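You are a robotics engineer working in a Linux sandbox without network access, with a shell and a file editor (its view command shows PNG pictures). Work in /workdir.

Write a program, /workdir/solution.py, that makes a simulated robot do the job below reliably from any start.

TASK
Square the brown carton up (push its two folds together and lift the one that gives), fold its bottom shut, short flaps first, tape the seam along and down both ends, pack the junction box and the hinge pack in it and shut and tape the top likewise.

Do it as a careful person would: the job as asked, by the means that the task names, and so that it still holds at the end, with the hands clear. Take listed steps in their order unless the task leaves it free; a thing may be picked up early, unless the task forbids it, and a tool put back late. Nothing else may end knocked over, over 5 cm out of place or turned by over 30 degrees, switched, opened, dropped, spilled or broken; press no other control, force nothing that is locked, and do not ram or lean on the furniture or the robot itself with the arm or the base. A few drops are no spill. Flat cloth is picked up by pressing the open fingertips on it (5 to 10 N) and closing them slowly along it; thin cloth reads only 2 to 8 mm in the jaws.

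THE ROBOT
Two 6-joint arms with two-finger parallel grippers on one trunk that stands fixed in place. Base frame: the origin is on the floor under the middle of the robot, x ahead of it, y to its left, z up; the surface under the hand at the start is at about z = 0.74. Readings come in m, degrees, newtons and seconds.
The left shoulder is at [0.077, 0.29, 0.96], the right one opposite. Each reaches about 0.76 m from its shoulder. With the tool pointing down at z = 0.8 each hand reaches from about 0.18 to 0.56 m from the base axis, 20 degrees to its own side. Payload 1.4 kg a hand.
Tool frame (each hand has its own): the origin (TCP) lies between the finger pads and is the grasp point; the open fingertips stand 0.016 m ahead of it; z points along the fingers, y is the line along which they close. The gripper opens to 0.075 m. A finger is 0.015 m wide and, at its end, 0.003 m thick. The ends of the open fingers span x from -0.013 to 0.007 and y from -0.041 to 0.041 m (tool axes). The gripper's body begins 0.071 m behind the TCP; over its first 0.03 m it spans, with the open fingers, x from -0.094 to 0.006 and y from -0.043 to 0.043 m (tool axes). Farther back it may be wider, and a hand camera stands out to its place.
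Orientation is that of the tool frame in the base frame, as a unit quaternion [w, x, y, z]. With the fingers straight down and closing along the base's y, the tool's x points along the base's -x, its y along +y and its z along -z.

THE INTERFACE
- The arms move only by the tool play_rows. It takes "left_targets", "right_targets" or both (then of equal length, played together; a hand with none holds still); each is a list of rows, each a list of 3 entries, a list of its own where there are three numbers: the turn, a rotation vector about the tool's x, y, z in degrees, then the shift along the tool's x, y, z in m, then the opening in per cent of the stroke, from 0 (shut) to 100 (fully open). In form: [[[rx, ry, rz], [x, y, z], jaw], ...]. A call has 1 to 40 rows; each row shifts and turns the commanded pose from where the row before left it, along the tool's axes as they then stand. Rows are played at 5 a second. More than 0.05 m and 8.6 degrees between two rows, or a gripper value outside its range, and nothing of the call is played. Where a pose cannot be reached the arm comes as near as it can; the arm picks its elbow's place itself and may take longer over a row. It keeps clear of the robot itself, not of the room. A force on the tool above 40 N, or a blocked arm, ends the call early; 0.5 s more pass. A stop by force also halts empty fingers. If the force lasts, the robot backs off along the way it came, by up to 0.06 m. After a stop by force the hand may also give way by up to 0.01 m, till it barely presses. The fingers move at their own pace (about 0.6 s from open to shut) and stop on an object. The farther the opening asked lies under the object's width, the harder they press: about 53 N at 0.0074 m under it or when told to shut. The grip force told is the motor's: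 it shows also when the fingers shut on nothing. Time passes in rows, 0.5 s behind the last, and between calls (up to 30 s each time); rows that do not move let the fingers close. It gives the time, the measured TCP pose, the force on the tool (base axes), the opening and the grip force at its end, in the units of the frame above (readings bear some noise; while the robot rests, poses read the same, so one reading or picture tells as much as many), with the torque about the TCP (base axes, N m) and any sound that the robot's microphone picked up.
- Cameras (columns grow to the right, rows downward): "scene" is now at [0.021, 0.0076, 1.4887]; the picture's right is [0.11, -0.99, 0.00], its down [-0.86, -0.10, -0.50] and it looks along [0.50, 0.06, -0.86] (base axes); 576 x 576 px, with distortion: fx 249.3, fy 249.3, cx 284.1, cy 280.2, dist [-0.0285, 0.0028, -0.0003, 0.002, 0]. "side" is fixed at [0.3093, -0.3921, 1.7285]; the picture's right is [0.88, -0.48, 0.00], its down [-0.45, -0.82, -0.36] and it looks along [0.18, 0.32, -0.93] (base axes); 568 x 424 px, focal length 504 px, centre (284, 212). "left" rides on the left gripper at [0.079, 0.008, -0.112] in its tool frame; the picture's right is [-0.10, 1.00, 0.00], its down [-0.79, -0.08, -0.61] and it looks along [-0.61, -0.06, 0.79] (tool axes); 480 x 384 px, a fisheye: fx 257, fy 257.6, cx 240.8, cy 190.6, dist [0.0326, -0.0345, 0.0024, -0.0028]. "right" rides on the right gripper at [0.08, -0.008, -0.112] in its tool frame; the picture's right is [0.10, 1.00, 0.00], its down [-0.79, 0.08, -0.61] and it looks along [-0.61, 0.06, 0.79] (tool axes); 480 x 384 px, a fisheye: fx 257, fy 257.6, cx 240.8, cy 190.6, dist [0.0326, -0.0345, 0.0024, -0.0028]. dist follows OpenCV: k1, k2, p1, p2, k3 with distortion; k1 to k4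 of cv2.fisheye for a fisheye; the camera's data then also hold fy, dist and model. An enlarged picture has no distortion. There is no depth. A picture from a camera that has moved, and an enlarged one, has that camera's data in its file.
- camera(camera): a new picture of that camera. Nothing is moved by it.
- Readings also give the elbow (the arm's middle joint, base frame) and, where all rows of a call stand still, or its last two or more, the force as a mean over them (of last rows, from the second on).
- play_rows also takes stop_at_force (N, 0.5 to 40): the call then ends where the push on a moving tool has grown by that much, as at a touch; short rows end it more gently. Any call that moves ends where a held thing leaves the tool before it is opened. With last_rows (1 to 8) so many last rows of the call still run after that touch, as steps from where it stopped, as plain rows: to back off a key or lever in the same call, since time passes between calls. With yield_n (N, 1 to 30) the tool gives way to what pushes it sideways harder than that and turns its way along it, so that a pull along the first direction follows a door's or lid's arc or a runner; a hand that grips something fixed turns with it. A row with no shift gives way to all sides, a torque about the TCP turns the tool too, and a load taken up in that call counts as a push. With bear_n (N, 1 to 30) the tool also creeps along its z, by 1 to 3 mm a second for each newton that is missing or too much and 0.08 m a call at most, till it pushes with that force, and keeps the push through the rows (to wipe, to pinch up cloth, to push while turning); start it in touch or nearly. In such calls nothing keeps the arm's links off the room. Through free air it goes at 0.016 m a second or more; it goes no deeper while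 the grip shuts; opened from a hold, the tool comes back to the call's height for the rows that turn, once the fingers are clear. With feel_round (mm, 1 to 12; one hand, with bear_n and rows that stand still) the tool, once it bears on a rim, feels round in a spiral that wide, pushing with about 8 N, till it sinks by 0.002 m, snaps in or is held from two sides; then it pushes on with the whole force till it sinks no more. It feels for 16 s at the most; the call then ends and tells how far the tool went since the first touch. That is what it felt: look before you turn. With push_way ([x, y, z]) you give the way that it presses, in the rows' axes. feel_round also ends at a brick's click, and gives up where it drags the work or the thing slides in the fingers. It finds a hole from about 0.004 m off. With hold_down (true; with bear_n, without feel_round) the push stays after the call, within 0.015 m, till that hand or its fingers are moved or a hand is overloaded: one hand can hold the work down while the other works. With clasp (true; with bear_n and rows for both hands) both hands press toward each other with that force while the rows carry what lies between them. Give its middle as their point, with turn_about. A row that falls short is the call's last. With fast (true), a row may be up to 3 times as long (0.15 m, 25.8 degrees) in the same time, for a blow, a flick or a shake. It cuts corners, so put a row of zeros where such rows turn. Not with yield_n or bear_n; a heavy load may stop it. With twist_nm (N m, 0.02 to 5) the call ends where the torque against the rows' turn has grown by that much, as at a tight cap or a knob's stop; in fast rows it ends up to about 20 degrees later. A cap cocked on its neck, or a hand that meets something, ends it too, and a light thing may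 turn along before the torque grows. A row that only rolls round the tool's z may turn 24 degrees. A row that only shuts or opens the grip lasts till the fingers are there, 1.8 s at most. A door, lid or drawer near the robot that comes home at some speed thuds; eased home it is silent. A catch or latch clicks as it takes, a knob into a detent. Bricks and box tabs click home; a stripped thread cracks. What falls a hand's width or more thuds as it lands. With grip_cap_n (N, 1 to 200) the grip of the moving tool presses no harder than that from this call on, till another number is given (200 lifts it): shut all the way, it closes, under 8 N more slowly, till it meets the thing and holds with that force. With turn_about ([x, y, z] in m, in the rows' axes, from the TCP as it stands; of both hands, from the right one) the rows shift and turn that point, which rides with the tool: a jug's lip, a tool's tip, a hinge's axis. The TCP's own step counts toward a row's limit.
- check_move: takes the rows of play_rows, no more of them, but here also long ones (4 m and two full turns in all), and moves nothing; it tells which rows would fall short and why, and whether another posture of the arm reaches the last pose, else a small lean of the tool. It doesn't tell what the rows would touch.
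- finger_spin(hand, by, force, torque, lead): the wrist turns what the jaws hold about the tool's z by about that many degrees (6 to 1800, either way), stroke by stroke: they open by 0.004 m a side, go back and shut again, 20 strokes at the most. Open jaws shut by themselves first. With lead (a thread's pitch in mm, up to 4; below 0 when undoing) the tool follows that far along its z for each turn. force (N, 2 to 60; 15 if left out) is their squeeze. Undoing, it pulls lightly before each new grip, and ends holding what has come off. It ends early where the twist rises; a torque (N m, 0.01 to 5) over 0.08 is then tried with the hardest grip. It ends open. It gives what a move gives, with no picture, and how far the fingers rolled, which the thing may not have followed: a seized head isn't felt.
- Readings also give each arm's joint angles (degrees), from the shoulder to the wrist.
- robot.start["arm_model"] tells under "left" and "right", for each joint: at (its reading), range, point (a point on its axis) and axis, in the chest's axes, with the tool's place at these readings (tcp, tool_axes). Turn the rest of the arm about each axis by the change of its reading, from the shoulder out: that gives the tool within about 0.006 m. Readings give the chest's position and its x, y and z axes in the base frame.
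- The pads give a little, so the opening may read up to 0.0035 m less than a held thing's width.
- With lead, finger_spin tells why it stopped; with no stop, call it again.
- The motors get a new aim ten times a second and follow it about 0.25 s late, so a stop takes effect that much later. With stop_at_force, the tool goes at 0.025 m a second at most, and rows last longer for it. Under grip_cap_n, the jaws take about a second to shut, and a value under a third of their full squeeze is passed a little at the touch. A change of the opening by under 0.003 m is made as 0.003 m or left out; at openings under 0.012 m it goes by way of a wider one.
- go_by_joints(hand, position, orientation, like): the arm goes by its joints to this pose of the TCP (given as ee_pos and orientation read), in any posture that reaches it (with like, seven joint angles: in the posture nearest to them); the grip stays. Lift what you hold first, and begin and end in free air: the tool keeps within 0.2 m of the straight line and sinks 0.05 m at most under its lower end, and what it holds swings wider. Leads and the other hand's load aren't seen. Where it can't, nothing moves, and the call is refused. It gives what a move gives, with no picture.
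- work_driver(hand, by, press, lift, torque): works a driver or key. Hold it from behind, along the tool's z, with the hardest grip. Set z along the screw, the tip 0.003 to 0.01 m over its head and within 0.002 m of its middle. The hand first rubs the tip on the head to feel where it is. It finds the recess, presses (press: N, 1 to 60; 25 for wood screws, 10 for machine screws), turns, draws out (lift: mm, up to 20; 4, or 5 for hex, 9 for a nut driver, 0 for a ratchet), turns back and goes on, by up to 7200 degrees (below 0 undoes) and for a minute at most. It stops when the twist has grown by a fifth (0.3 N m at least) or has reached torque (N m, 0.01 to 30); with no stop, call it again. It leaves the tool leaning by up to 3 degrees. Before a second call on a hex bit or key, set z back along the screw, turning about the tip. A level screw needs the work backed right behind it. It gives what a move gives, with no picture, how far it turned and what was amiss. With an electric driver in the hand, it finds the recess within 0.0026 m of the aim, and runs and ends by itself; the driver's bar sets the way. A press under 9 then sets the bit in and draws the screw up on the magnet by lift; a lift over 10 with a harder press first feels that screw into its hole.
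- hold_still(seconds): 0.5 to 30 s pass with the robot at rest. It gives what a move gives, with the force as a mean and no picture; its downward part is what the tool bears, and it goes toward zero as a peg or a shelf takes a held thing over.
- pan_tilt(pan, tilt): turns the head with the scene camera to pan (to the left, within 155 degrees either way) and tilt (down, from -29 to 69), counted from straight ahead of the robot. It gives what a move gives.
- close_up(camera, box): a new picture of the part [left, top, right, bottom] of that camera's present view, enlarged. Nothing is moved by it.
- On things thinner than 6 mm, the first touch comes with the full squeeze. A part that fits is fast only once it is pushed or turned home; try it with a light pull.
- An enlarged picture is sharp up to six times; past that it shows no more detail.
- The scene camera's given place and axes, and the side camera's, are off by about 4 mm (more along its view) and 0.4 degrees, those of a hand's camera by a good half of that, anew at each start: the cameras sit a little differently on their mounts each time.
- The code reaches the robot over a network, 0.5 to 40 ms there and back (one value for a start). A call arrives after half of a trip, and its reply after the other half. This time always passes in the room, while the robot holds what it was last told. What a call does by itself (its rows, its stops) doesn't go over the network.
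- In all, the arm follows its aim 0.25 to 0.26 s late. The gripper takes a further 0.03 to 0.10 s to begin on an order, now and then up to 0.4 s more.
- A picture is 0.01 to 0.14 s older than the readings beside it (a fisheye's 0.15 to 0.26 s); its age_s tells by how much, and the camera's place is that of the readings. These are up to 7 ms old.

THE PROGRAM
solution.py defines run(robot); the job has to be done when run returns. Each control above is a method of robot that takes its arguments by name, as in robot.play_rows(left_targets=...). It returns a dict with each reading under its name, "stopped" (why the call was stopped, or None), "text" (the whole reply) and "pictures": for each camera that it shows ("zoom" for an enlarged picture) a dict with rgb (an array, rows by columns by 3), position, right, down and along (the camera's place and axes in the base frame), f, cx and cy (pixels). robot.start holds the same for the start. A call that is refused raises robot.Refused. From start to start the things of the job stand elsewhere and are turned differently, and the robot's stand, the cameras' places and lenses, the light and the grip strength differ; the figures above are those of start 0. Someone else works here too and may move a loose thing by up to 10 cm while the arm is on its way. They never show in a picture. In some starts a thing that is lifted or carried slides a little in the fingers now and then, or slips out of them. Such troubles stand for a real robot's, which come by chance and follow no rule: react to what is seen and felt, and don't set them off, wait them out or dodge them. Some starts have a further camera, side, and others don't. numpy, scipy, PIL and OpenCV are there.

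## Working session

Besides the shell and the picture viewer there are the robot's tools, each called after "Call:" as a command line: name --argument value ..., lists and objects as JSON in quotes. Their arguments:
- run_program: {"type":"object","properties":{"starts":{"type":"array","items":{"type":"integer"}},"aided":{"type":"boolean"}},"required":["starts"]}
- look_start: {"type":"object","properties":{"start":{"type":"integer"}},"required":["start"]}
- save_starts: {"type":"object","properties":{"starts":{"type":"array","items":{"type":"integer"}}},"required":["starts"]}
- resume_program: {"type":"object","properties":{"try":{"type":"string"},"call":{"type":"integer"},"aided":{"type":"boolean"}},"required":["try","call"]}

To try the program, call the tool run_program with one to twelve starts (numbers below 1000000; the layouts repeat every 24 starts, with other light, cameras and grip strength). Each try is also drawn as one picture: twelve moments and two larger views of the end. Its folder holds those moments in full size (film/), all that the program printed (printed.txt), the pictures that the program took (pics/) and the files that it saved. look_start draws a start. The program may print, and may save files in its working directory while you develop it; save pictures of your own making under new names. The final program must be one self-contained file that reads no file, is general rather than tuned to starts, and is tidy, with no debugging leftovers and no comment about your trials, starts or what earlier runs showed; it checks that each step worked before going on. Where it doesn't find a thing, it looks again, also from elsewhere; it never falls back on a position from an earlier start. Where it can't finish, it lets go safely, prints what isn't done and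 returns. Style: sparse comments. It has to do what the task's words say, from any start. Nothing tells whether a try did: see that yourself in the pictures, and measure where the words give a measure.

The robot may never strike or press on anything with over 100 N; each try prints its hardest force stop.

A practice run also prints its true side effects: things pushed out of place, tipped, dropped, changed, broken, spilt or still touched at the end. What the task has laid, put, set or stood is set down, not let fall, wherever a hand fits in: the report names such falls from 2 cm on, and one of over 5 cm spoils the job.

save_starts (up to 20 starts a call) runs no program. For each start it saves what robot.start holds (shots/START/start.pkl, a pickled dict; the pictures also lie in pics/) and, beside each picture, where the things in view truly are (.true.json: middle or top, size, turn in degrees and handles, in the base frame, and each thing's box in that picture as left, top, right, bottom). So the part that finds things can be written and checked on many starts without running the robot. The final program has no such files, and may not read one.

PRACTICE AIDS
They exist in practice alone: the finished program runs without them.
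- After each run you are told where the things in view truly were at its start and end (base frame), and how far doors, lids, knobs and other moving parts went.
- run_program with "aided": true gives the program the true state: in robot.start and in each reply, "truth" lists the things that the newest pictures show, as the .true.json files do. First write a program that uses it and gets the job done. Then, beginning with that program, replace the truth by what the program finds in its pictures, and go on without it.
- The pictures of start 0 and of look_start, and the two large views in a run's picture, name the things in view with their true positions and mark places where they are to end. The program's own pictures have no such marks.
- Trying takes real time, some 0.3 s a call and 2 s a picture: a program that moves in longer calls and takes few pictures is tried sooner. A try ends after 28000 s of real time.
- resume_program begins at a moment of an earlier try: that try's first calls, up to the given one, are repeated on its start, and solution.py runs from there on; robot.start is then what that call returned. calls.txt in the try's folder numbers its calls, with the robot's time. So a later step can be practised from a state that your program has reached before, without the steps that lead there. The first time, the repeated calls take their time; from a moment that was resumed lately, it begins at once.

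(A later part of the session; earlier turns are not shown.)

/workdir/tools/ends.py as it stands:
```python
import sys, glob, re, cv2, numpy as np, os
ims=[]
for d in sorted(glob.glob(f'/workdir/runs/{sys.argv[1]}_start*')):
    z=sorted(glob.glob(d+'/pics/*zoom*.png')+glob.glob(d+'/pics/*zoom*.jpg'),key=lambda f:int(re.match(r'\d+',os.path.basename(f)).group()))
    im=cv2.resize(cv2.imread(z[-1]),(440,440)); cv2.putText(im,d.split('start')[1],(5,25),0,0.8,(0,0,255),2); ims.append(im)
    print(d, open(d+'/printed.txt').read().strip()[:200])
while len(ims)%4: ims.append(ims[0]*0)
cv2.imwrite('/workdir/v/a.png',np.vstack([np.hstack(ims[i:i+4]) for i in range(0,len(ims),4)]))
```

Call:
run_program --starts '[216,217,218,219,220,221,222,223,224,225,226,227]'

```text
start 216: the program ran to its end; ended at 1029 s after 610 calls; force stops 0; side effects: none; picture: runs/158_start216/film.png
truly, at the start (base frame, m): brown carton middle [0.459, -0.116, 0.747], turned -97.0 degrees; junction box middle [0.461, 0.146, 0.766], turned 44.0 degrees; brown carton inside top [0.42, -0.111, 0.819], turned -97.0 degrees; hinge pack middle [0.564, 0.109, 0.762], turned 101.0 degrees; brown carton back bottom flap middle [0.361, -0.245, 0.756], turned to 0.0 degrees (shut 90.0, open 0.0); brown carton front bottom flap middle [0.378, -0.106, 0.747], turned to 0.0 degrees (shut 90.0, open 0.0); brown carton left bottom flap middle [0.386, -0.077, 0.753], turned to 0.0 degrees (shut 90.0, open 0.0); brown carton right bottom flap middle [0.361, -0.275, 0.749], turned to -0.0 degrees (shut 90.0, open 0.0); brown carton back wall middle [0.442, -0.255, 0.756], turned to 178.0 degrees (shut 90.0, open 0.0); brown carton left wall middle [0.463, -0.086, 0.753],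 turned to 2.0 degrees (shut 90.0, open 0.0); brown carton back top flap middle [0.522, -0.265, 0.756], turned to 0.0 degrees (shut 90.0, open 0.0); brown carton front top flap middle [0.54, -0.126, 0.747], turned to 0.0 degrees (shut 90.0, open 0.0); brown carton left top flap middle [0.54, -0.096, 0.753], turned to 0.0 degrees (shut 90.0, open 0.0); red tape gun middle [0.483, -0.47, 0.774], turned -24.0 degrees
truly, at the end (base frame, m): brown carton middle [0.415, -0.009, 0.792], turned 64.0 degrees; junction box middle [0.432, -0.054, 0.773], turned 64.0 degrees; brown carton inside top [0.48, -0.04, 0.753], turned 64.0 degrees; hinge pack middle [0.501, -0.089, 0.769], turned -116.0 degrees; red tape gun middle [0.488, -0.482, 0.774], turned -24.0 degrees
truly, parts that move: brown carton back bottom flap turns from 90 (shut) to 0 (open) degrees: 0 at the start, -27.1 to 90.4 on the way, 90 at the end; brown carton front bottom flap turns from 90 (shut) to 0 (open) degrees: 0 at the start, 0 to 90.4 on the way, 90 at the end; brown carton left bottom flap turns from 90 (shut) to 0 (open) degrees: 0 at the start, 0 to 103.5 on the way, 89.7 at the end; brown carton right bottom flap turns from 90 (shut) to 0 (open) degrees: -0 at the start, -0.1 to 154.2 on the way, 89.7 at the end; brown carton back wall turns from 90 (shut) to 0 (open) degrees: 178 at the start, 45 to 178 on the way, 92.1 at the end; brown carton left wall turns from 90 (shut) to 0 (open) degrees: 2 at the start, 2 to 135 on the way, 87.9 at the end; brown carton back top flap turns from 90 (shut) to 0 (open) degrees: 0 at the start, -11.4 to 90.4 on the way, 90.3 at the end; brown carton front top flap turns from 90 (shut) to 0 (open) degrees: 0 at the start, -0.7 to 90.4 on the way, 90.3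 at the end

start 217: the program ran to its end; ended at 1065 s after 623 calls; force stops 0; side effects: none; picture: runs/158_start217/film.png
truly, at the start (base frame, m): brown carton middle [0.501, -0.046, 0.739], turned -9.0 degrees; junction box middle [0.414, 0.223, 0.758], turned 120.0 degrees; brown carton inside top [0.495, -0.085, 0.811], turned -9.0 degrees; hinge pack middle [0.539, 0.303, 0.754], turned -166.0 degrees; brown carton left bottom flap middle [0.459, -0.118, 0.746], turned to 0.0 degrees (shut 90.0, open 0.0); brown carton front bottom flap middle [0.488, -0.126, 0.739], turned to 0.0 degrees (shut 90.0, open 0.0)
truly, at the end (base frame, m): brown carton middle [0.425, -0.021, 0.785], turned 76.0 degrees; junction box middle [0.451, -0.064, 0.765], turned -106.0 degrees; brown carton inside top [0.494, -0.038, 0.745], turned 76.0 degrees; hinge pack middle [0.53, -0.082, 0.761], turned -104.0 degrees
truly, parts that move: brown carton left bottom flap turns from 90 (shut) to 0 (open) degrees: 0 at the start, 0 to 96.7 on the way, 89.7 at the end; brown carton front bottom flap turns from 90 (shut) to 0 (open) degrees: 0 at the start, 0 to 90.4 on the way, 90 at the end; brown carton left top flap turns from 90 (shut) to 0 (open) degrees: 0 at the start, -2.8 to 96 on the way, 90 at the end; brown carton front top flap turns from 90 (shut) to 0 (open) degrees: 0 at the start, -1.6 to 90.4 on the way, 90.3 at the end; brown carton left wall turns from 90 (shut) to 0 (open) degrees: 2 at the start, 2 to 135 on the way, 88.8 at the end; brown carton back bottom flap turns from 90 (shut) to 0 (open) degrees: 0 at the start, -32.9 to 90.4 on the way, 90 at the end; brown carton back top flap turns from 90 (shut) to 0 (open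) degrees: 0 at the start, -4 to 90.3 on the way, 90.3 at the end; brown carton back wall turns from 90 (shut) to 0 (open) degrees: 178 at the start, 45 to 178 on the way, 91.2 at the end

start 218: the program ran to its end; ended at 1071 s after 625 calls; force stops 0; side effects: none; picture: runs/158_start218/film.png
truly, at the start (base frame, m): brown carton middle [0.451, -0.108, 0.749], turned -91.0 degrees; junction box middle [0.464, 0.092, 0.768], turned -3.0 degrees; brown carton inside top [0.411, -0.108, 0.821], turned -91.0 degrees; hinge pack middle [0.573, 0.054, 0.764], turned 57.0 degrees; brown carton back bottom flap middle [0.368, -0.247, 0.758], turned to 0.0 degrees (shut 90.0, open 0.0); brown carton front bottom flap middle [0.37, -0.107, 0.749], turned to 0.0 degrees (shut 90.0, open 0.0); brown carton left bottom flap middle [0.374, -0.077, 0.755], turned to 0.0 degrees (shut 90.0, open 0.0); brown carton back wall middle [0.449, -0.248, 0.758], turned to 178.0 degrees (shut 90.0, open 0.0); brown carton left wall middle [0.451, -0.078, 0.755], turned to 2.0 degrees (shut 90.0, open 0.0); brown carton back top flap middle [0.53, -0.249, 0.758], turned to 0.0 degrees (shut 90.0, open 0.0); brown carton front top flap middle [0.532, -0.109, 0.749], turned to 0.0 degrees (shut 90.0, open 0.0); brown carton left top flap middle [0.529, -0.079, 0.755], turned to 0.0 degrees (shut 90.0, open 0.0); red tape gun middle [0.415, -0.498, 0.776], turned 11.0 degrees
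truly, at the end (base frame, m): brown carton middle [0.409, -0.011, 0.794], turned 63.0 degrees; junction box middle [0.425, -0.057, 0.775], turned 61.0 degrees; brown carton inside top [0.473, -0.044, 0.755], turned 63.0 degrees; hinge pack middle [0.492, -0.076, 0.771], turned 67.0 degrees; red tape gun middle [0.428, -0.504, 0.776], turned 11.0 degrees
truly, parts that move: brown carton back bottom flap turns from 90 (shut) to 0 (open) degrees: 0 at the start, -34.8 to 90.4 on the way, 90 at the end; brown carton front bottom flap turns from 90 (shut) to 0 (open) degrees: 0 at the start, 0 to 90.3 on the way, 90 at the end; brown carton left bottom flap turns from 90 (shut) to 0 (open) degrees: 0 at the start, 0 to 99.9 on the way, 89.7 at the end; brown carton back wall turns from 90 (shut) to 0 (open) degrees: 178 at the start, 45 to 178 on the way, 92.7 at the end; brown carton left wall turns from 90 (shut) to 0 (open) degrees: 2 at the start, 2 to 135 on the way, 87.3 at the end; brown carton back top flap turns from 90 (shut) to 0 (open) degrees: 0 at the start, -2.8 to 90.3 on the way, 90.3 at the end; brown carton front top flap turns from 90 (shut) to 0 (open) degrees: 0 at the start, -4.8 to 90.4 on the way, 90.3 at the end; brown carton left top flap turns from 90 (shut) to 0 (open) degrees: 0 at the start, -2.7 to 101.5 on the way, 90 at the end

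start 219: the program ran to its end; ended at 1064 s after 621 calls; force stops 0; side effects: none; picture: runs/158_start219/film.png
truly, at the start (base frame, m): brown carton middle [0.521, -0.123, 0.738], turned -80.0 degrees; junction box middle [0.492, 0.115, 0.757], turned 33.0 degrees; brown carton inside top [0.482, -0.13, 0.809], turned -80.0 degrees; hinge pack middle [0.594, 0.157, 0.753], turned -89.0 degrees; brown carton left bottom flap middle [0.44, -0.107, 0.744], turned to 0.0 degrees (shut 90.0, open 0.0); brown carton front bottom flap middle [0.441, -0.137, 0.738], turned to 0.0 degrees (shut 90.0, open 0.0); brown carton back bottom flap middle [0.466, -0.275, 0.747], turned to 0.0 degrees (shut 90.0, open 0.0); brown carton left wall middle [0.516, -0.093, 0.744], turned to 2.0 degrees (shut 90.0, open 0.0); brown carton back wall middle [0.546, -0.261, 0.747], turned to 178.0 degrees (shut 90.0, open 0.0); brown carton left top flap middle [0.592, -0.08, 0.744], turned to 0.0 degrees (shut 90.0, open 0.0); brown carton front top flap middle [0.601, -0.109, 0.738], turned to 0.0 degrees (shut 90.0, open 0.0); brown carton back top flap middle [0.626, -0.246, 0.747], turned to 0.0 degrees (shut 90.0, open 0.0)
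truly, at the end (base frame, m): brown carton middle [0.441, -0.017, 0.783], turned 66.0 degrees; junction box middle [0.459, -0.061, 0.764], turned 67.0 degrees; brown carton inside top [0.507, -0.046, 0.744], turned 66.0 degrees; hinge pack middle [0.538, -0.086, 0.76], turned 66.0 degrees
truly, parts that move: brown carton left bottom flap turns from 90 (shut) to 0 (open) degrees: 0 at the start, 0 to 98.9 on the way, 89.7 at the end; brown carton front bottom flap turns from 90 (shut) to 0 (open) degrees: 0 at the start, -0.1 to 90.3 on the way, 90 at the end; brown carton back bottom flap turns from 90 (shut) to 0 (open) degrees: 0 at the start, -39.1 to 90.4 on the way, 90 at the end; brown carton left wall turns from 90 (shut) to 0 (open) degrees: 2 at the start, 2 to 135 on the way, 88.5 at the end; brown carton back wall turns from 90 (shut) to 0 (open) degrees: 178 at the start, 45 to 178 on the way, 91.5 at the end; brown carton left top flap turns from 90 (shut) to 0 (open) degrees: 0 at the start, -1.8 to 104.1 on the way, 90 at the end; brown carton front top flap turns from 90 (shut) to 0 (open) degrees: 0 at the start, -3.6 to 90.4 on the way, 90.3 at the end; brown carton back top flap turns from 90 (shut) to 0 (open) degrees: 0 at the start, -23.5 to 90.3 on the way, 90.3 at the end

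start 220: the program ran to its end; ended at 1081 s after 642 calls; force stops 0; side effects: none; picture: runs/158_start220/film.png
truly, at the start (base frame, m): brown carton middle [0.497, -0.076, 0.743], turned -59.0 degrees; junction box middle [0.411, 0.196, 0.763], turned -165.0 degrees; brown carton inside top [0.463, -0.096, 0.815], turned -59.0 degrees; hinge pack middle [0.579, 0.193, 0.759], turned -120.0 degrees; brown carton left bottom flap middle [0.415, -0.09, 0.75], turned to 0.0 degrees (shut 90.0, open 0.0); brown carton front bottom flap middle [0.427, -0.118, 0.743], turned to 0.0 degrees (shut 90.0, open 0.0); brown carton back bottom flap middle [0.499, -0.238, 0.752], turned to 0.0 degrees (shut 90.0, open 0.0); brown carton left wall middle [0.481, -0.05, 0.75], turned to 2.0 degrees (shut 90.0, open 0.0); brown carton back wall middle [0.569, -0.196, 0.752], turned to 178.0 degrees (shut 90.0, open 0.0); brown carton left top flap middle [0.548, -0.01, 0.75], turned to 0.0 degrees (shut 90.0, open 0.0); brown carton front top flap middle [0.567, -0.034, 0.743], turned to 0.0 degrees (shut 90.0, open 0.0); brown carton back top flap middle [0.638, -0.154, 0.752], turned to 0.0 degrees (shut 90.0, open 0.0); red tape gun middle [0.558, -0.368, 0.771], turned -9.0 degrees
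truly, at the end (base frame, m): brown carton middle [0.43, -0.014, 0.789], turned 69.0 degrees; junction box middle [0.449, -0.059, 0.77], turned -113.0 degrees; brown carton inside top [0.497, -0.04, 0.749], turned 69.0 degrees; hinge pack middle [0.522, -0.083, 0.766], turned 72.0 degrees
truly, parts that move: brown carton left bottom flap turns from 90 (shut) to 0 (open) degrees: 0 at the start, 0 to 97.6 on the way, 89.7 at the end; brown carton front bottom flap turns from 90 (shut) to 0 (open) degrees: 0 at the start, 0 to 90.4 on the way, 90 at the end; brown carton back bottom flap turns from 90 (shut) to 0 (open) degrees: 0 at the start, -33 to 90.4 on the way, 90 at the end; brown carton left wall turns from 90 (shut) to 0 (open) degrees: 2 at the start, 2 to 135 on the way, 88.6 at the end; brown carton back wall turns from 90 (shut) to 0 (open) degrees: 178 at the start, 45 to 178 on the way, 91.4 at the end; brown carton left top flap turns from 90 (shut) to 0 (open) degrees: 0 at the start, -3.5 to 97.2 on the way, 90 at the end; brown carton front top flap turns from 90 (shut) to 0 (open) degrees: 0 at the start, -5.3 to 90.4 on the way, 90.3 at the end; brown carton back top flap turns from 90 (shut) to 0 (open) degrees: 0 at the start, -3.6 to 90.4 on the way, 90.3 at the end

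start 221: the program ran to its end; ended at 1042 s after 614 calls; force stops 0; side effects: none; picture: runs/158_start221/film.png
truly, at the start (base frame, m): brown carton middle [0.451, -0.142, 0.737], turned -101.0 degrees; junction box middle [0.484, 0.085, 0.756], turned 159.0 degrees; brown carton inside top [0.412, -0.134, 0.809], turned -101.0 degrees; hinge pack middle [0.627, 0.098, 0.752], turned -151.0 degrees; brown carton back bottom flap middle [0.343, -0.263, 0.746], turned to 0.0 degrees (shut 90.0, open 0.0); brown carton back wall middle [0.423, -0.279, 0.746], turned to 178.0 degrees (shut 90.0, open 0.0); brown carton front bottom flap middle [0.371, -0.126, 0.737], turned to 0.0 degrees (shut 90.0, open 0.0); brown carton left bottom flap middle [0.381, -0.097, 0.743], turned to 0.0 degrees (shut 90.0, open 0.0); brown carton left wall middle [0.457, -0.113, 0.743], turned to 2.0 degrees (shut 90.0, open 0.0); brown carton back top flap middle [0.503, -0.295, 0.746], turned to 0.0 degrees (shut 90.0, open 0.0); brown carton front top flap middle [0.531, -0.158, 0.737], turned to 0.0 degrees (shut 90.0, open 0.0); brown carton left top flap middle [0.533, -0.128, 0.743], turned to 0.0 degrees (shut 90.0, open 0.0); red tape gun middle [0.431, -0.527, 0.764], turned -1.0 degrees; leaflet middle [0.806, -0.184, 0.868], turned -85.0 degrees
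truly, at the end (base frame, m): brown carton middle [0.377, -0.014, 0.782], turned 77.0 degrees; junction box middle [0.402, -0.058, 0.763], turned -105.0 degrees; brown carton inside top [0.447, -0.03, 0.743], turned 77.0 degrees; hinge pack middle [0.473, -0.075, 0.759], turned -103.0 degrees; red tape gun middle [0.442, -0.54, 0.764], turned -1.0 degrees
truly, parts that move: brown carton back bottom flap turns from 90 (shut) to 0 (open) degrees: 0 at the start, -26.7 to 90.4 on the way, 90 at the end; brown carton back wall turns from 90 (shut) to 0 (open) degrees: 178 at the start, 45 to 178 on the way, 90.6 at the end; brown carton front bottom flap turns from 90 (shut) to 0 (open) degrees: 0 at the start, -0.3 to 90.4 on the way, 90 at the end; brown carton left bottom flap turns from 90 (shut) to 0 (open) degrees: 0 at the start, 0 to 107.4 on the way, 89.7 at the end; brown carton left wall turns from 90 (shut) to 0 (open) degrees: 2 at the start, 2 to 135 on the way, 89.4 at the end; brown carton back top flap turns from 90 (shut) to 0 (open) degrees: 0 at the start, -2.7 to 90.4 on the way, 90.3 at the end; brown carton front top flap turns from 90 (shut) to 0 (open) degrees: 0 at the start, -5.7 to 90.4 on the way, 90.4 at the end; brown carton left top flap turns from 90 (shut) to 0 (open) degrees: 0 at the start, -2.7 to 103.9 on the way, 90 at the end

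start 222: the program ran to its end; ended at 1155 s after 663 calls; force stops 0; side effects: none; picture: runs/158_start222/film.png
truly, at the start (base frame, m): brown carton middle [0.535, -0.227, 0.732], turned -124.0 degrees; junction box middle [0.564, -0.003, 0.751], turned -119.0 degrees; brown carton inside top [0.502, -0.206, 0.804], turned -124.0 degrees; hinge pack middle [0.673, -0.049, 0.747], turned -93.0 degrees; brown carton back bottom flap middle [0.389, -0.299, 0.741], turned to 0.0 degrees (shut 90.0, open 0.0); brown carton right bottom flap middle [0.376, -0.326, 0.734], turned to -0.0 degrees (shut 90.0, open 0.0); brown carton back wall middle [0.457, -0.344, 0.741], turned to 178.0 degrees (shut 90.0, open 0.0); brown carton front bottom flap middle [0.467, -0.183, 0.732], turned to 0.0 degrees (shut 90.0, open 0.0); brown carton left bottom flap middle [0.487, -0.16, 0.738], turned to 0.0 degrees (shut 90.0, open 0.0); brown carton back top flap middle [0.525, -0.389, 0.741], turned to 0.0 degrees (shut 90.0, open 0.0); brown carton left wall middle [0.551, -0.202, 0.738], turned to 2.0 degrees (shut 90.0, open 0.0); brown carton front top flap middle [0.602, -0.272, 0.732], turned to 0.0 degrees (shut 90.0, open 0.0); brown carton left top flap middle [0.616, -0.245, 0.738], turned to 0.0 degrees (shut 90.0, open 0.0)
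truly, at the end (base frame, m): brown carton middle [0.433, -0.01, 0.777], turned 66.0 degrees; junction box middle [0.449, -0.05, 0.758], turned 65.0 degrees; brown carton inside top [0.498, -0.04, 0.738], turned 66.0 degrees; hinge pack middle [0.524, -0.081, 0.754], turned 68.0 degrees
truly, parts that move: brown carton back bottom flap turns from 90 (shut) to 0 (open) degrees: 0 at the start, -38.8 to 90.4 on the way, 90 at the end; brown carton right bottom flap turns from 90 (shut) to 0 (open) degrees: -0 at the start, -0.1 to 155.1 on the way, 89.7 at the end; brown carton back wall turns from 90 (shut) to 0 (open) degrees: 178 at the start, 45 to 178 on the way, 90.1 at the end; brown carton front bottom flap turns from 90 (shut) to 0 (open) degrees: 0 at the start, 0 to 90.4 on the way, 90 at the end; brown carton left bottom flap turns from 90 (shut) to 0 (open) degrees: 0 at the start, 0 to 94.1 on the way, 89.7 at the end; brown carton back top flap turns from 90 (shut) to 0 (open) degrees: 0 at the start, -1.7 to 90.4 on the way, 90.3 at the end; brown carton left wall turns from 90 (shut) to 0 (open) degrees: 2 at the start, 2 to 135 on the way, 89.9 at the end; brown carton front top flap turns from 90 (shut) to 0 (open) degrees: 0 at the start, -6.7 to 90.4 on the way, 90.3 at the end

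start 223: the program ran to its end; ended at 657 s after 367 calls; force stops 0; side effects: none; picture: runs/158_start223/film.png
truly, at the start (base frame, m): junction box middle [0.502, -0.074, 0.767], turned 105.0 degrees; brown carton inside top [0.494, -0.283, 0.82], turned -92.0 degrees; hinge pack middle [0.654, -0.031, 0.763], turned 84.0 degrees; brown carton back bottom flap middle [0.447, -0.422, 0.757], turned to 0.0 degrees (shut 90.0, open 0.0); brown carton front bottom flap middle [0.452, -0.282, 0.748], turned to 0.0 degrees (shut 90.0, open 0.0); brown carton left bottom flap middle [0.457, -0.252, 0.754], turned to 0.0 degrees (shut 90.0, open 0.0); brown carton back wall middle [0.528, -0.425, 0.757], turned to 178.0 degrees (shut 90.0, open 0.0); brown carton left wall middle [0.535, -0.255, 0.754], turned to 2.0 degrees (shut 90.0, open 0.0); brown carton back top flap middle [0.609, -0.428, 0.757], turned to 0.0 degrees (shut 90.0, open 0.0); brown carton front top flap middle [0.615, -0.288, 0.748], turned to 0.0 degrees (shut 90.0, open 0.0); brown carton left top flap middle [0.612, -0.258, 0.754], turned to 0.0 degrees (shut 90.0, open 0.0); red tape gun middle [0.501, -0.681, 0.775], turned -18.0 degrees
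truly, at the end (base frame, m): brown carton middle [0.453, -0.057, 0.863], turned -117.0 degrees; junction box middle [0.562, 0.21, 0.767], turned 170.0 degrees; brown carton inside top [0.517, -0.089, 0.902], turned -117.0 degrees; hinge pack middle [0.602, 0.096, 0.763], turned 160.0 degrees
truly, parts that move: brown carton back bottom flap turns from 90 (shut) to 0 (open) degrees: 0 at the start, -36.9 to 0 on the way, -12.3 at the end; brown carton front bottom flap turns from 90 (shut) to 0 (open) degrees: 0 at the start, -0.5 to 6.2 on the way, 0.5 at the end; brown carton left bottom flap turns from 90 (shut) to 0 (open) degrees: 0 at the start, 0 to 70.6 on the way, 40.2 at the end; brown carton back wall turns from 90 (shut) to 0 (open) degrees: 178 at the start, 45 to 178 on the way, 93.2 at the end; brown carton left wall turns from 90 (shut) to 0 (open) degrees: 2 at the start, 2 to 135 on the way, 86.8 at the end; brown carton back top flap turns from 90 (shut) to 0 (open) degrees: 0 at the start, -1.3 to 4.3 on the way, 1.2 at the end; brown carton front top flap turns from 90 (shut) to 0 (open) degrees: 0 at the start, -2.5 to 9.7 on the way, 0.7 at the end; brown carton left top flap turns from 90 (shut) to 0 (open) degrees: 0 at the start, -1.5 to 0 on the way, -0.9 at the end
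Stopped because the flaps do not stay shut. Not done: shut and tape the bottom, turn the carton over, pack the goods, shut and tape the top.

start 224: the program ran to its end; ended at 1080 s after 636 calls; force stops 0; side effects: none; picture: runs/158_start224/film.png
truly, at the start (base frame, m): brown carton middle [0.414, 0.121, 0.75], turned -33.0 degrees; junction box middle [0.337, 0.323, 0.77], turned -11.0 degrees; brown carton inside top [0.393, 0.088, 0.822], turned -33.0 degrees; hinge pack middle [0.438, 0.363, 0.766], turned -83.0 degrees; brown carton left bottom flap middle [0.347, 0.073, 0.757], turned to 0.0 degrees (shut 90.0, open 0.0); brown carton front bottom flap middle [0.37, 0.053, 0.75], turned to 0.0 degrees (shut 90.0, open 0.0); brown carton left wall middle [0.389, 0.137, 0.757], turned to 2.0 degrees (shut 90.0, open 0.0); brown carton back bottom flap middle [0.486, -0.024, 0.759], turned to 0.0 degrees (shut 90.0, open 0.0); brown carton back wall middle [0.531, 0.044, 0.759], turned to 178.0 degrees (shut 90.0, open 0.0); brown carton left top flap middle [0.432, 0.202, 0.757], turned to 0.0 degrees (shut 90.0, open 0.0); brown carton front top flap middle [0.459, 0.189, 0.75], turned to 0.0 degrees (shut 90.0, open 0.0); brown carton back top flap middle [0.576, 0.112, 0.759], turned to 0.0 degrees (shut 90.0, open 0.0); red tape gun middle [0.572, -0.28, 0.778], turned 27.0 degrees
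truly, at the end (base frame, m): brown carton middle [0.411, 0.041, 0.796], turned 78.0 degrees; junction box middle [0.439, 0.017, 0.776], turned 80.0 degrees; brown carton inside top [0.481, 0.026, 0.756], turned 78.0 degrees; hinge pack middle [0.513, -0.021, 0.773], turned -101.0 degrees
truly, parts that move: brown carton left bottom flap turns from 90 (shut) to 0 (open) degrees: 0 at the start, 0 to 95.5 on the way, 89.7 at the end; brown carton front bottom flap turns from 90 (shut) to 0 (open) degrees: 0 at the start, -0.1 to 90.4 on the way, 90 at the end; brown carton left wall turns from 90 (shut) to 0 (open) degrees: 2 at the start, 2 to 135 on the way, 88.4 at the end; brown carton back bottom flap turns from 90 (shut) to 0 (open) degrees: 0 at the start, -42.3 to 90.4 on the way, 90 at the end; brown carton back wall turns from 90 (shut) to 0 (open) degrees: 178 at the start, 45 to 178 on the way, 91.6 at the end; brown carton left top flap turns from 90 (shut) to 0 (open) degrees: 0 at the start, -4.5 to 96 on the way, 90 at the end; brown carton front top flap turns from 90 (shut) to 0 (open) degrees: 0 at the start, -0.6 to 90.4 on the way, 90.3 at the end; brown carton back top flap turns from 90 (shut) to 0 (open) degrees: 0 at the start, -4.6 to 90.4 on the way, 90.3 at the end

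start 225: the program ran to its end; ended at 1055 s after 616 calls; force stops 0; side effects: none; picture: runs/158_start225/film.png
truly, at the start (base frame, m): brown carton middle [0.5, -0.038, 0.735], turned -104.0 degrees; junction box middle [0.472, 0.146, 0.754], turned 92.0 degrees; brown carton inside top [0.461, -0.028, 0.806], turned -104.0 degrees; hinge pack middle [0.566, 0.19, 0.75], turned -95.0 degrees; brown carton back bottom flap middle [0.387, -0.154, 0.743], turned to 0.0 degrees (shut 90.0, open 0.0); brown carton right bottom flap middle [0.384, -0.184, 0.737], turned to -0.0 degrees (shut 90.0, open 0.0); brown carton front bottom flap middle [0.421, -0.018, 0.735], turned to 0.0 degrees (shut 90.0, open 0.0); brown carton back wall middle [0.466, -0.174, 0.743], turned to 178.0 degrees (shut 90.0, open 0.0); brown carton left bottom flap middle [0.432, 0.01, 0.741], turned to 0.0 degrees (shut 90.0, open 0.0); brown carton left wall middle [0.507, -0.008, 0.741], turned to 2.0 degrees (shut 90.0, open 0.0); brown carton back top flap middle [0.545, -0.193, 0.743], turned to 0.0 degrees (shut 90.0, open 0.0); brown carton front top flap middle [0.579, -0.057, 0.735], turned to 0.0 degrees (shut 90.0, open 0.0); brown carton left top flap middle [0.582, -0.027, 0.741], turned to 0.0 degrees (shut 90.0, open 0.0)
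truly, at the end (base frame, m): brown carton middle [0.41, -0.009, 0.78], turned 64.0 degrees; junction box middle [0.43, -0.047, 0.761], turned -112.0 degrees; brown carton inside top [0.474, -0.041, 0.741], turned 64.0 degrees; hinge pack middle [0.489, -0.095, 0.757], turned 65.0 degrees
truly, parts that move: brown carton back bottom flap turns from 90 (shut) to 0 (open) degrees: 0 at the start, -37.2 to 90.4 on the way, 90 at the end; brown carton right bottom flap turns from 90 (shut) to 0 (open) degrees: -0 at the start, -0.1 to 153.8 on the way, 89.7 at the end; brown carton front bottom flap turns from 90 (shut) to 0 (open) degrees: 0 at the start, 0 to 90.4 on the way, 90 at the end; brown carton back wall turns from 90 (shut) to 0 (open) degrees: 178 at the start, 45 to 178 on the way, 92.8 at the end; brown carton left bottom flap turns from 90 (shut) to 0 (open) degrees: 0 at the start, 0 to 100.4 on the way, 89.7 at the end; brown carton left wall turns from 90 (shut) to 0 (open) degrees: 2 at the start, 2 to 135 on the way, 87.2 at the end; brown carton back top flap turns from 90 (shut) to 0 (open) degrees: 0 at the start, -3.4 to 90.4 on the way, 90.3 at the end; brown carton front top flap turns from 90 (shut) to 0 (open) degrees: 0 at the start, -0.4 to 90.4 on the way, 90.3 at the end

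start 226: the program ran to its end; ended at 1003 s after 588 calls; force stops 0; side effects: none; picture: runs/158_start226/film.png
truly, at the start (base frame, m): brown carton middle [0.485, -0.015, 0.748], turned -84.0 degrees; junction box middle [0.399, 0.188, 0.767], turned -84.0 degrees; brown carton inside top [0.446, -0.019, 0.819], turned -84.0 degrees; hinge pack middle [0.544, 0.283, 0.763], turned 23.0 degrees; brown carton right bottom flap middle [0.425, -0.192, 0.75], turned to -0.0 degrees (shut 90.0, open 0.0); red tape gun middle [0.555, -0.399, 0.775], turned 6.0 degrees; brown carton back bottom flap middle [0.418, -0.162, 0.756], turned to 0.0 degrees (shut 90.0, open 0.0); brown carton back wall middle [0.499, -0.154, 0.756], turned to 178.0 degrees (shut 90.0, open 0.0)
truly, at the end (base frame, m): brown carton middle [0.43, 0.03, 0.793], turned 69.0 degrees; junction box middle [0.449, -0.015, 0.774], turned 68.0 degrees; brown carton inside top [0.497, 0.005, 0.754], turned 69.0 degrees; hinge pack middle [0.523, -0.03, 0.769], turned 72.0 degrees
truly, parts that move: brown carton right bottom flap turns from 90 (shut) to 0 (open) degrees: -0 at the start, -0 to 154.8 on the way, 89.7 at the end; brown carton back bottom flap turns from 90 (shut) to 0 (open) degrees: 0 at the start, -29.3 to 90.4 on the way, 90 at the end; brown carton back wall turns from 90 (shut) to 0 (open) degrees: 178 at the start, 45 to 178 on the way, 91.6 at the end; brown carton left wall turns from 90 (shut) to 0 (open) degrees: 2 at the start, 2 to 135 on the way, 88.4 at the end; brown carton left bottom flap turns from 90 (shut) to 0 (open) degrees: 0 at the start, 0 to 105.4 on the way, 89.7 at the end; brown carton front bottom flap turns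 from 90 (shut) to 0 (open) degrees: 0 at the start, -0.8 to 90.4 on the way, 90 at the end; brown carton left top flap turns from 90 (shut) to 0 (open) degrees: 0 at the start, -3 to 101.7 on the way, 90 at the end; brown carton front top flap turns from 90 (shut) to 0 (open) degrees: 0 at the start, -4.9 to 90.4 on the way, 90.3 at the end

start 227: the program ran to its end; ended at 1091 s after 632 calls; force stops 0; side effects: none; picture: runs/158_start227/film.png
truly, at the start (base frame, m): brown carton middle [0.356, -0.25, 0.736], turned -115.0 degrees; junction box middle [0.441, 0.071, 0.755], turned -9.0 degrees; brown carton inside top [0.32, -0.233, 0.808], turned -115.0 degrees; hinge pack middle [0.548, 0.014, 0.751], turned 42.0 degrees; brown carton back wall middle [0.297, -0.377, 0.745], turned to 178.0 degrees (shut 90.0, open 0.0); brown carton back bottom flap middle [0.223, -0.342, 0.745], turned to 0.0 degrees (shut 90.0, open 0.0); brown carton back top flap middle [0.37, -0.411, 0.745], turned to 0.0 degrees (shut 90.0, open 0.0); brown carton left wall middle [0.369, -0.223, 0.742], turned to 2.0 degrees (shut 90.0, open 0.0); brown carton front bottom flap middle [0.283, -0.216, 0.736], turned to 0.0 degrees (shut 90.0, open 0.0); brown carton front top flap middle [0.43, -0.285, 0.736], turned to 0.0 degrees (shut 90.0, open 0.0); brown carton left bottom flap middle [0.299, -0.19, 0.742], turned to 0.0 degrees (shut 90.0, open 0.0); brown carton left top flap middle [0.439, -0.256, 0.742], turned to 0.0 degrees (shut 90.0, open 0.0); red tape gun middle [0.371, -0.604, 0.763], turned -24.0 degrees; leaflet middle [0.698, -0.281, 0.867], turned -107.0 degrees
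truly, at the end (base frame, m): brown carton middle [0.406, -0.009, 0.782], turned 66.0 degrees; junction box middle [0.424, -0.049, 0.762], turned 64.0 degrees; brown carton inside top [0.471, -0.039, 0.742], turned 66.0 degrees; hinge pack middle [0.492, -0.073, 0.758], turned 68.0 degrees; red tape gun middle [0.376, -0.617, 0.763], turned -25.0 degrees
truly, parts that move: brown carton back wall turns from 90 (shut) to 0 (open) degrees: 178 at the start, 45 to 178 on the way, 92 at the end; brown carton back bottom flap turns from 90 (shut) to 0 (open) degrees: 0 at the start, -31.9 to 90.4 on the way, 90 at the end; brown carton back top flap turns from 90 (shut) to 0 (open) degrees: 0 at the start, -10.8 to 90.4 on the way, 90.3 at the end; brown carton left wall turns from 90 (shut) to 0 (open) degrees: 2 at the start, 2 to 135 on the way, 88 at the end; brown carton front bottom flap turns from 90 (shut) to 0 (open) degrees: 0 at the start, -1 to 90.4 on the way, 90 at the end; brown carton front top flap turns from 90 (shut) to 0 (open) degrees: 0 at the start, -3.9 to 90.4 on the way, 90.4 at the end; brown carton left bottom flap turns from 90 (shut) to 0 (open) degrees: 0 at the start, 0 to 106.3 on the way, 89.7 at the end; brown carton left top flap turns from 90 (shut) to 0 (open) degrees: 0 at the start, -1.9 to 105.3 on the way, 90 at the end
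```

```bash
cd /workdir; python3 tools/ends.py 158; for d in runs/158_*; do echo -n "$(basename $d):$(grep -c go_by_joints $d/calls.txt) "; done; echo; ls runs/158_start223/pics | tr '\n' ' ' | sed 's/[0-9]*_[a-z]*.json//g' | tr -s ' '
```

```text
/workdir/runs/158_start216 
/workdir/runs/158_start217 
/workdir/runs/158_start218 
/workdir/runs/158_start219 
/workdir/runs/158_start220 
/workdir/runs/158_start221 
/workdir/runs/158_start222 
/workdir/runs/158_start223 Stopped because the flaps do not stay shut. Not done: shut and tape the bottom, turn the carton over, pack the goods, shut and tape the top.
/workdir/runs/158_start224 
/workdir/runs/158_start225 
/workdir/runs/158_start226 
/workdir/runs/158_start227 
158_start216:0 158_start217:0 158_start218:0 158_start219:0 158_start220:4 158_start221:0 158_start222:2 158_start223:0 158_start224:2 158_start225:0 158_start226:0 158_start227:0 
 000_left.png 000_right.png 000_scene.png 000_side.png 003_scene.png 004_zoom.png 005_zoom.png 006_zoom.png 008_left.png 009_right.png 012_left.png 013_right.png 016_left.png 017_right.png 019_left.png 020_right.png 023_left.png 024_right.png 026_left.png 027_right.png 030_left.png 031_right.png 033_left.png 034_right.png 037_left.png 038_right.png 041_left.png 042_right.png 045_zoom.png 046_zoom.png 047_zoom.png 048_zoom.png 049_zoom.png 050_zoom.png 051_zoom.png 054_zoom.png 057_left.png 071_zoom.png 073_zoom.png 082_zoom.png 090_zoom.png 094_left.png 107_zoom.png 108_zoom.png 114_zoom.png 115_zoom.png 141_zoom.png 142_zoom.png 151_zoom.png 164_zoom.png 165_zoom.png 166_zoom.png 185_zoom.png 200_zoom.png 215_zoom.png 230_zoom.png 246_zoom.png 249_zoom.png 255_zoom.png 269_zoom.png 283_zoom.png 296_zoom.png 300_zoom.png 305_zoom.png 318_zoom.png 334_zoom.png 348_zoom.png 352_zoom.png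 357_zoom.png 370_zoom.png 384_zoom.png 388_zoom.png 393_zoom.png 
```

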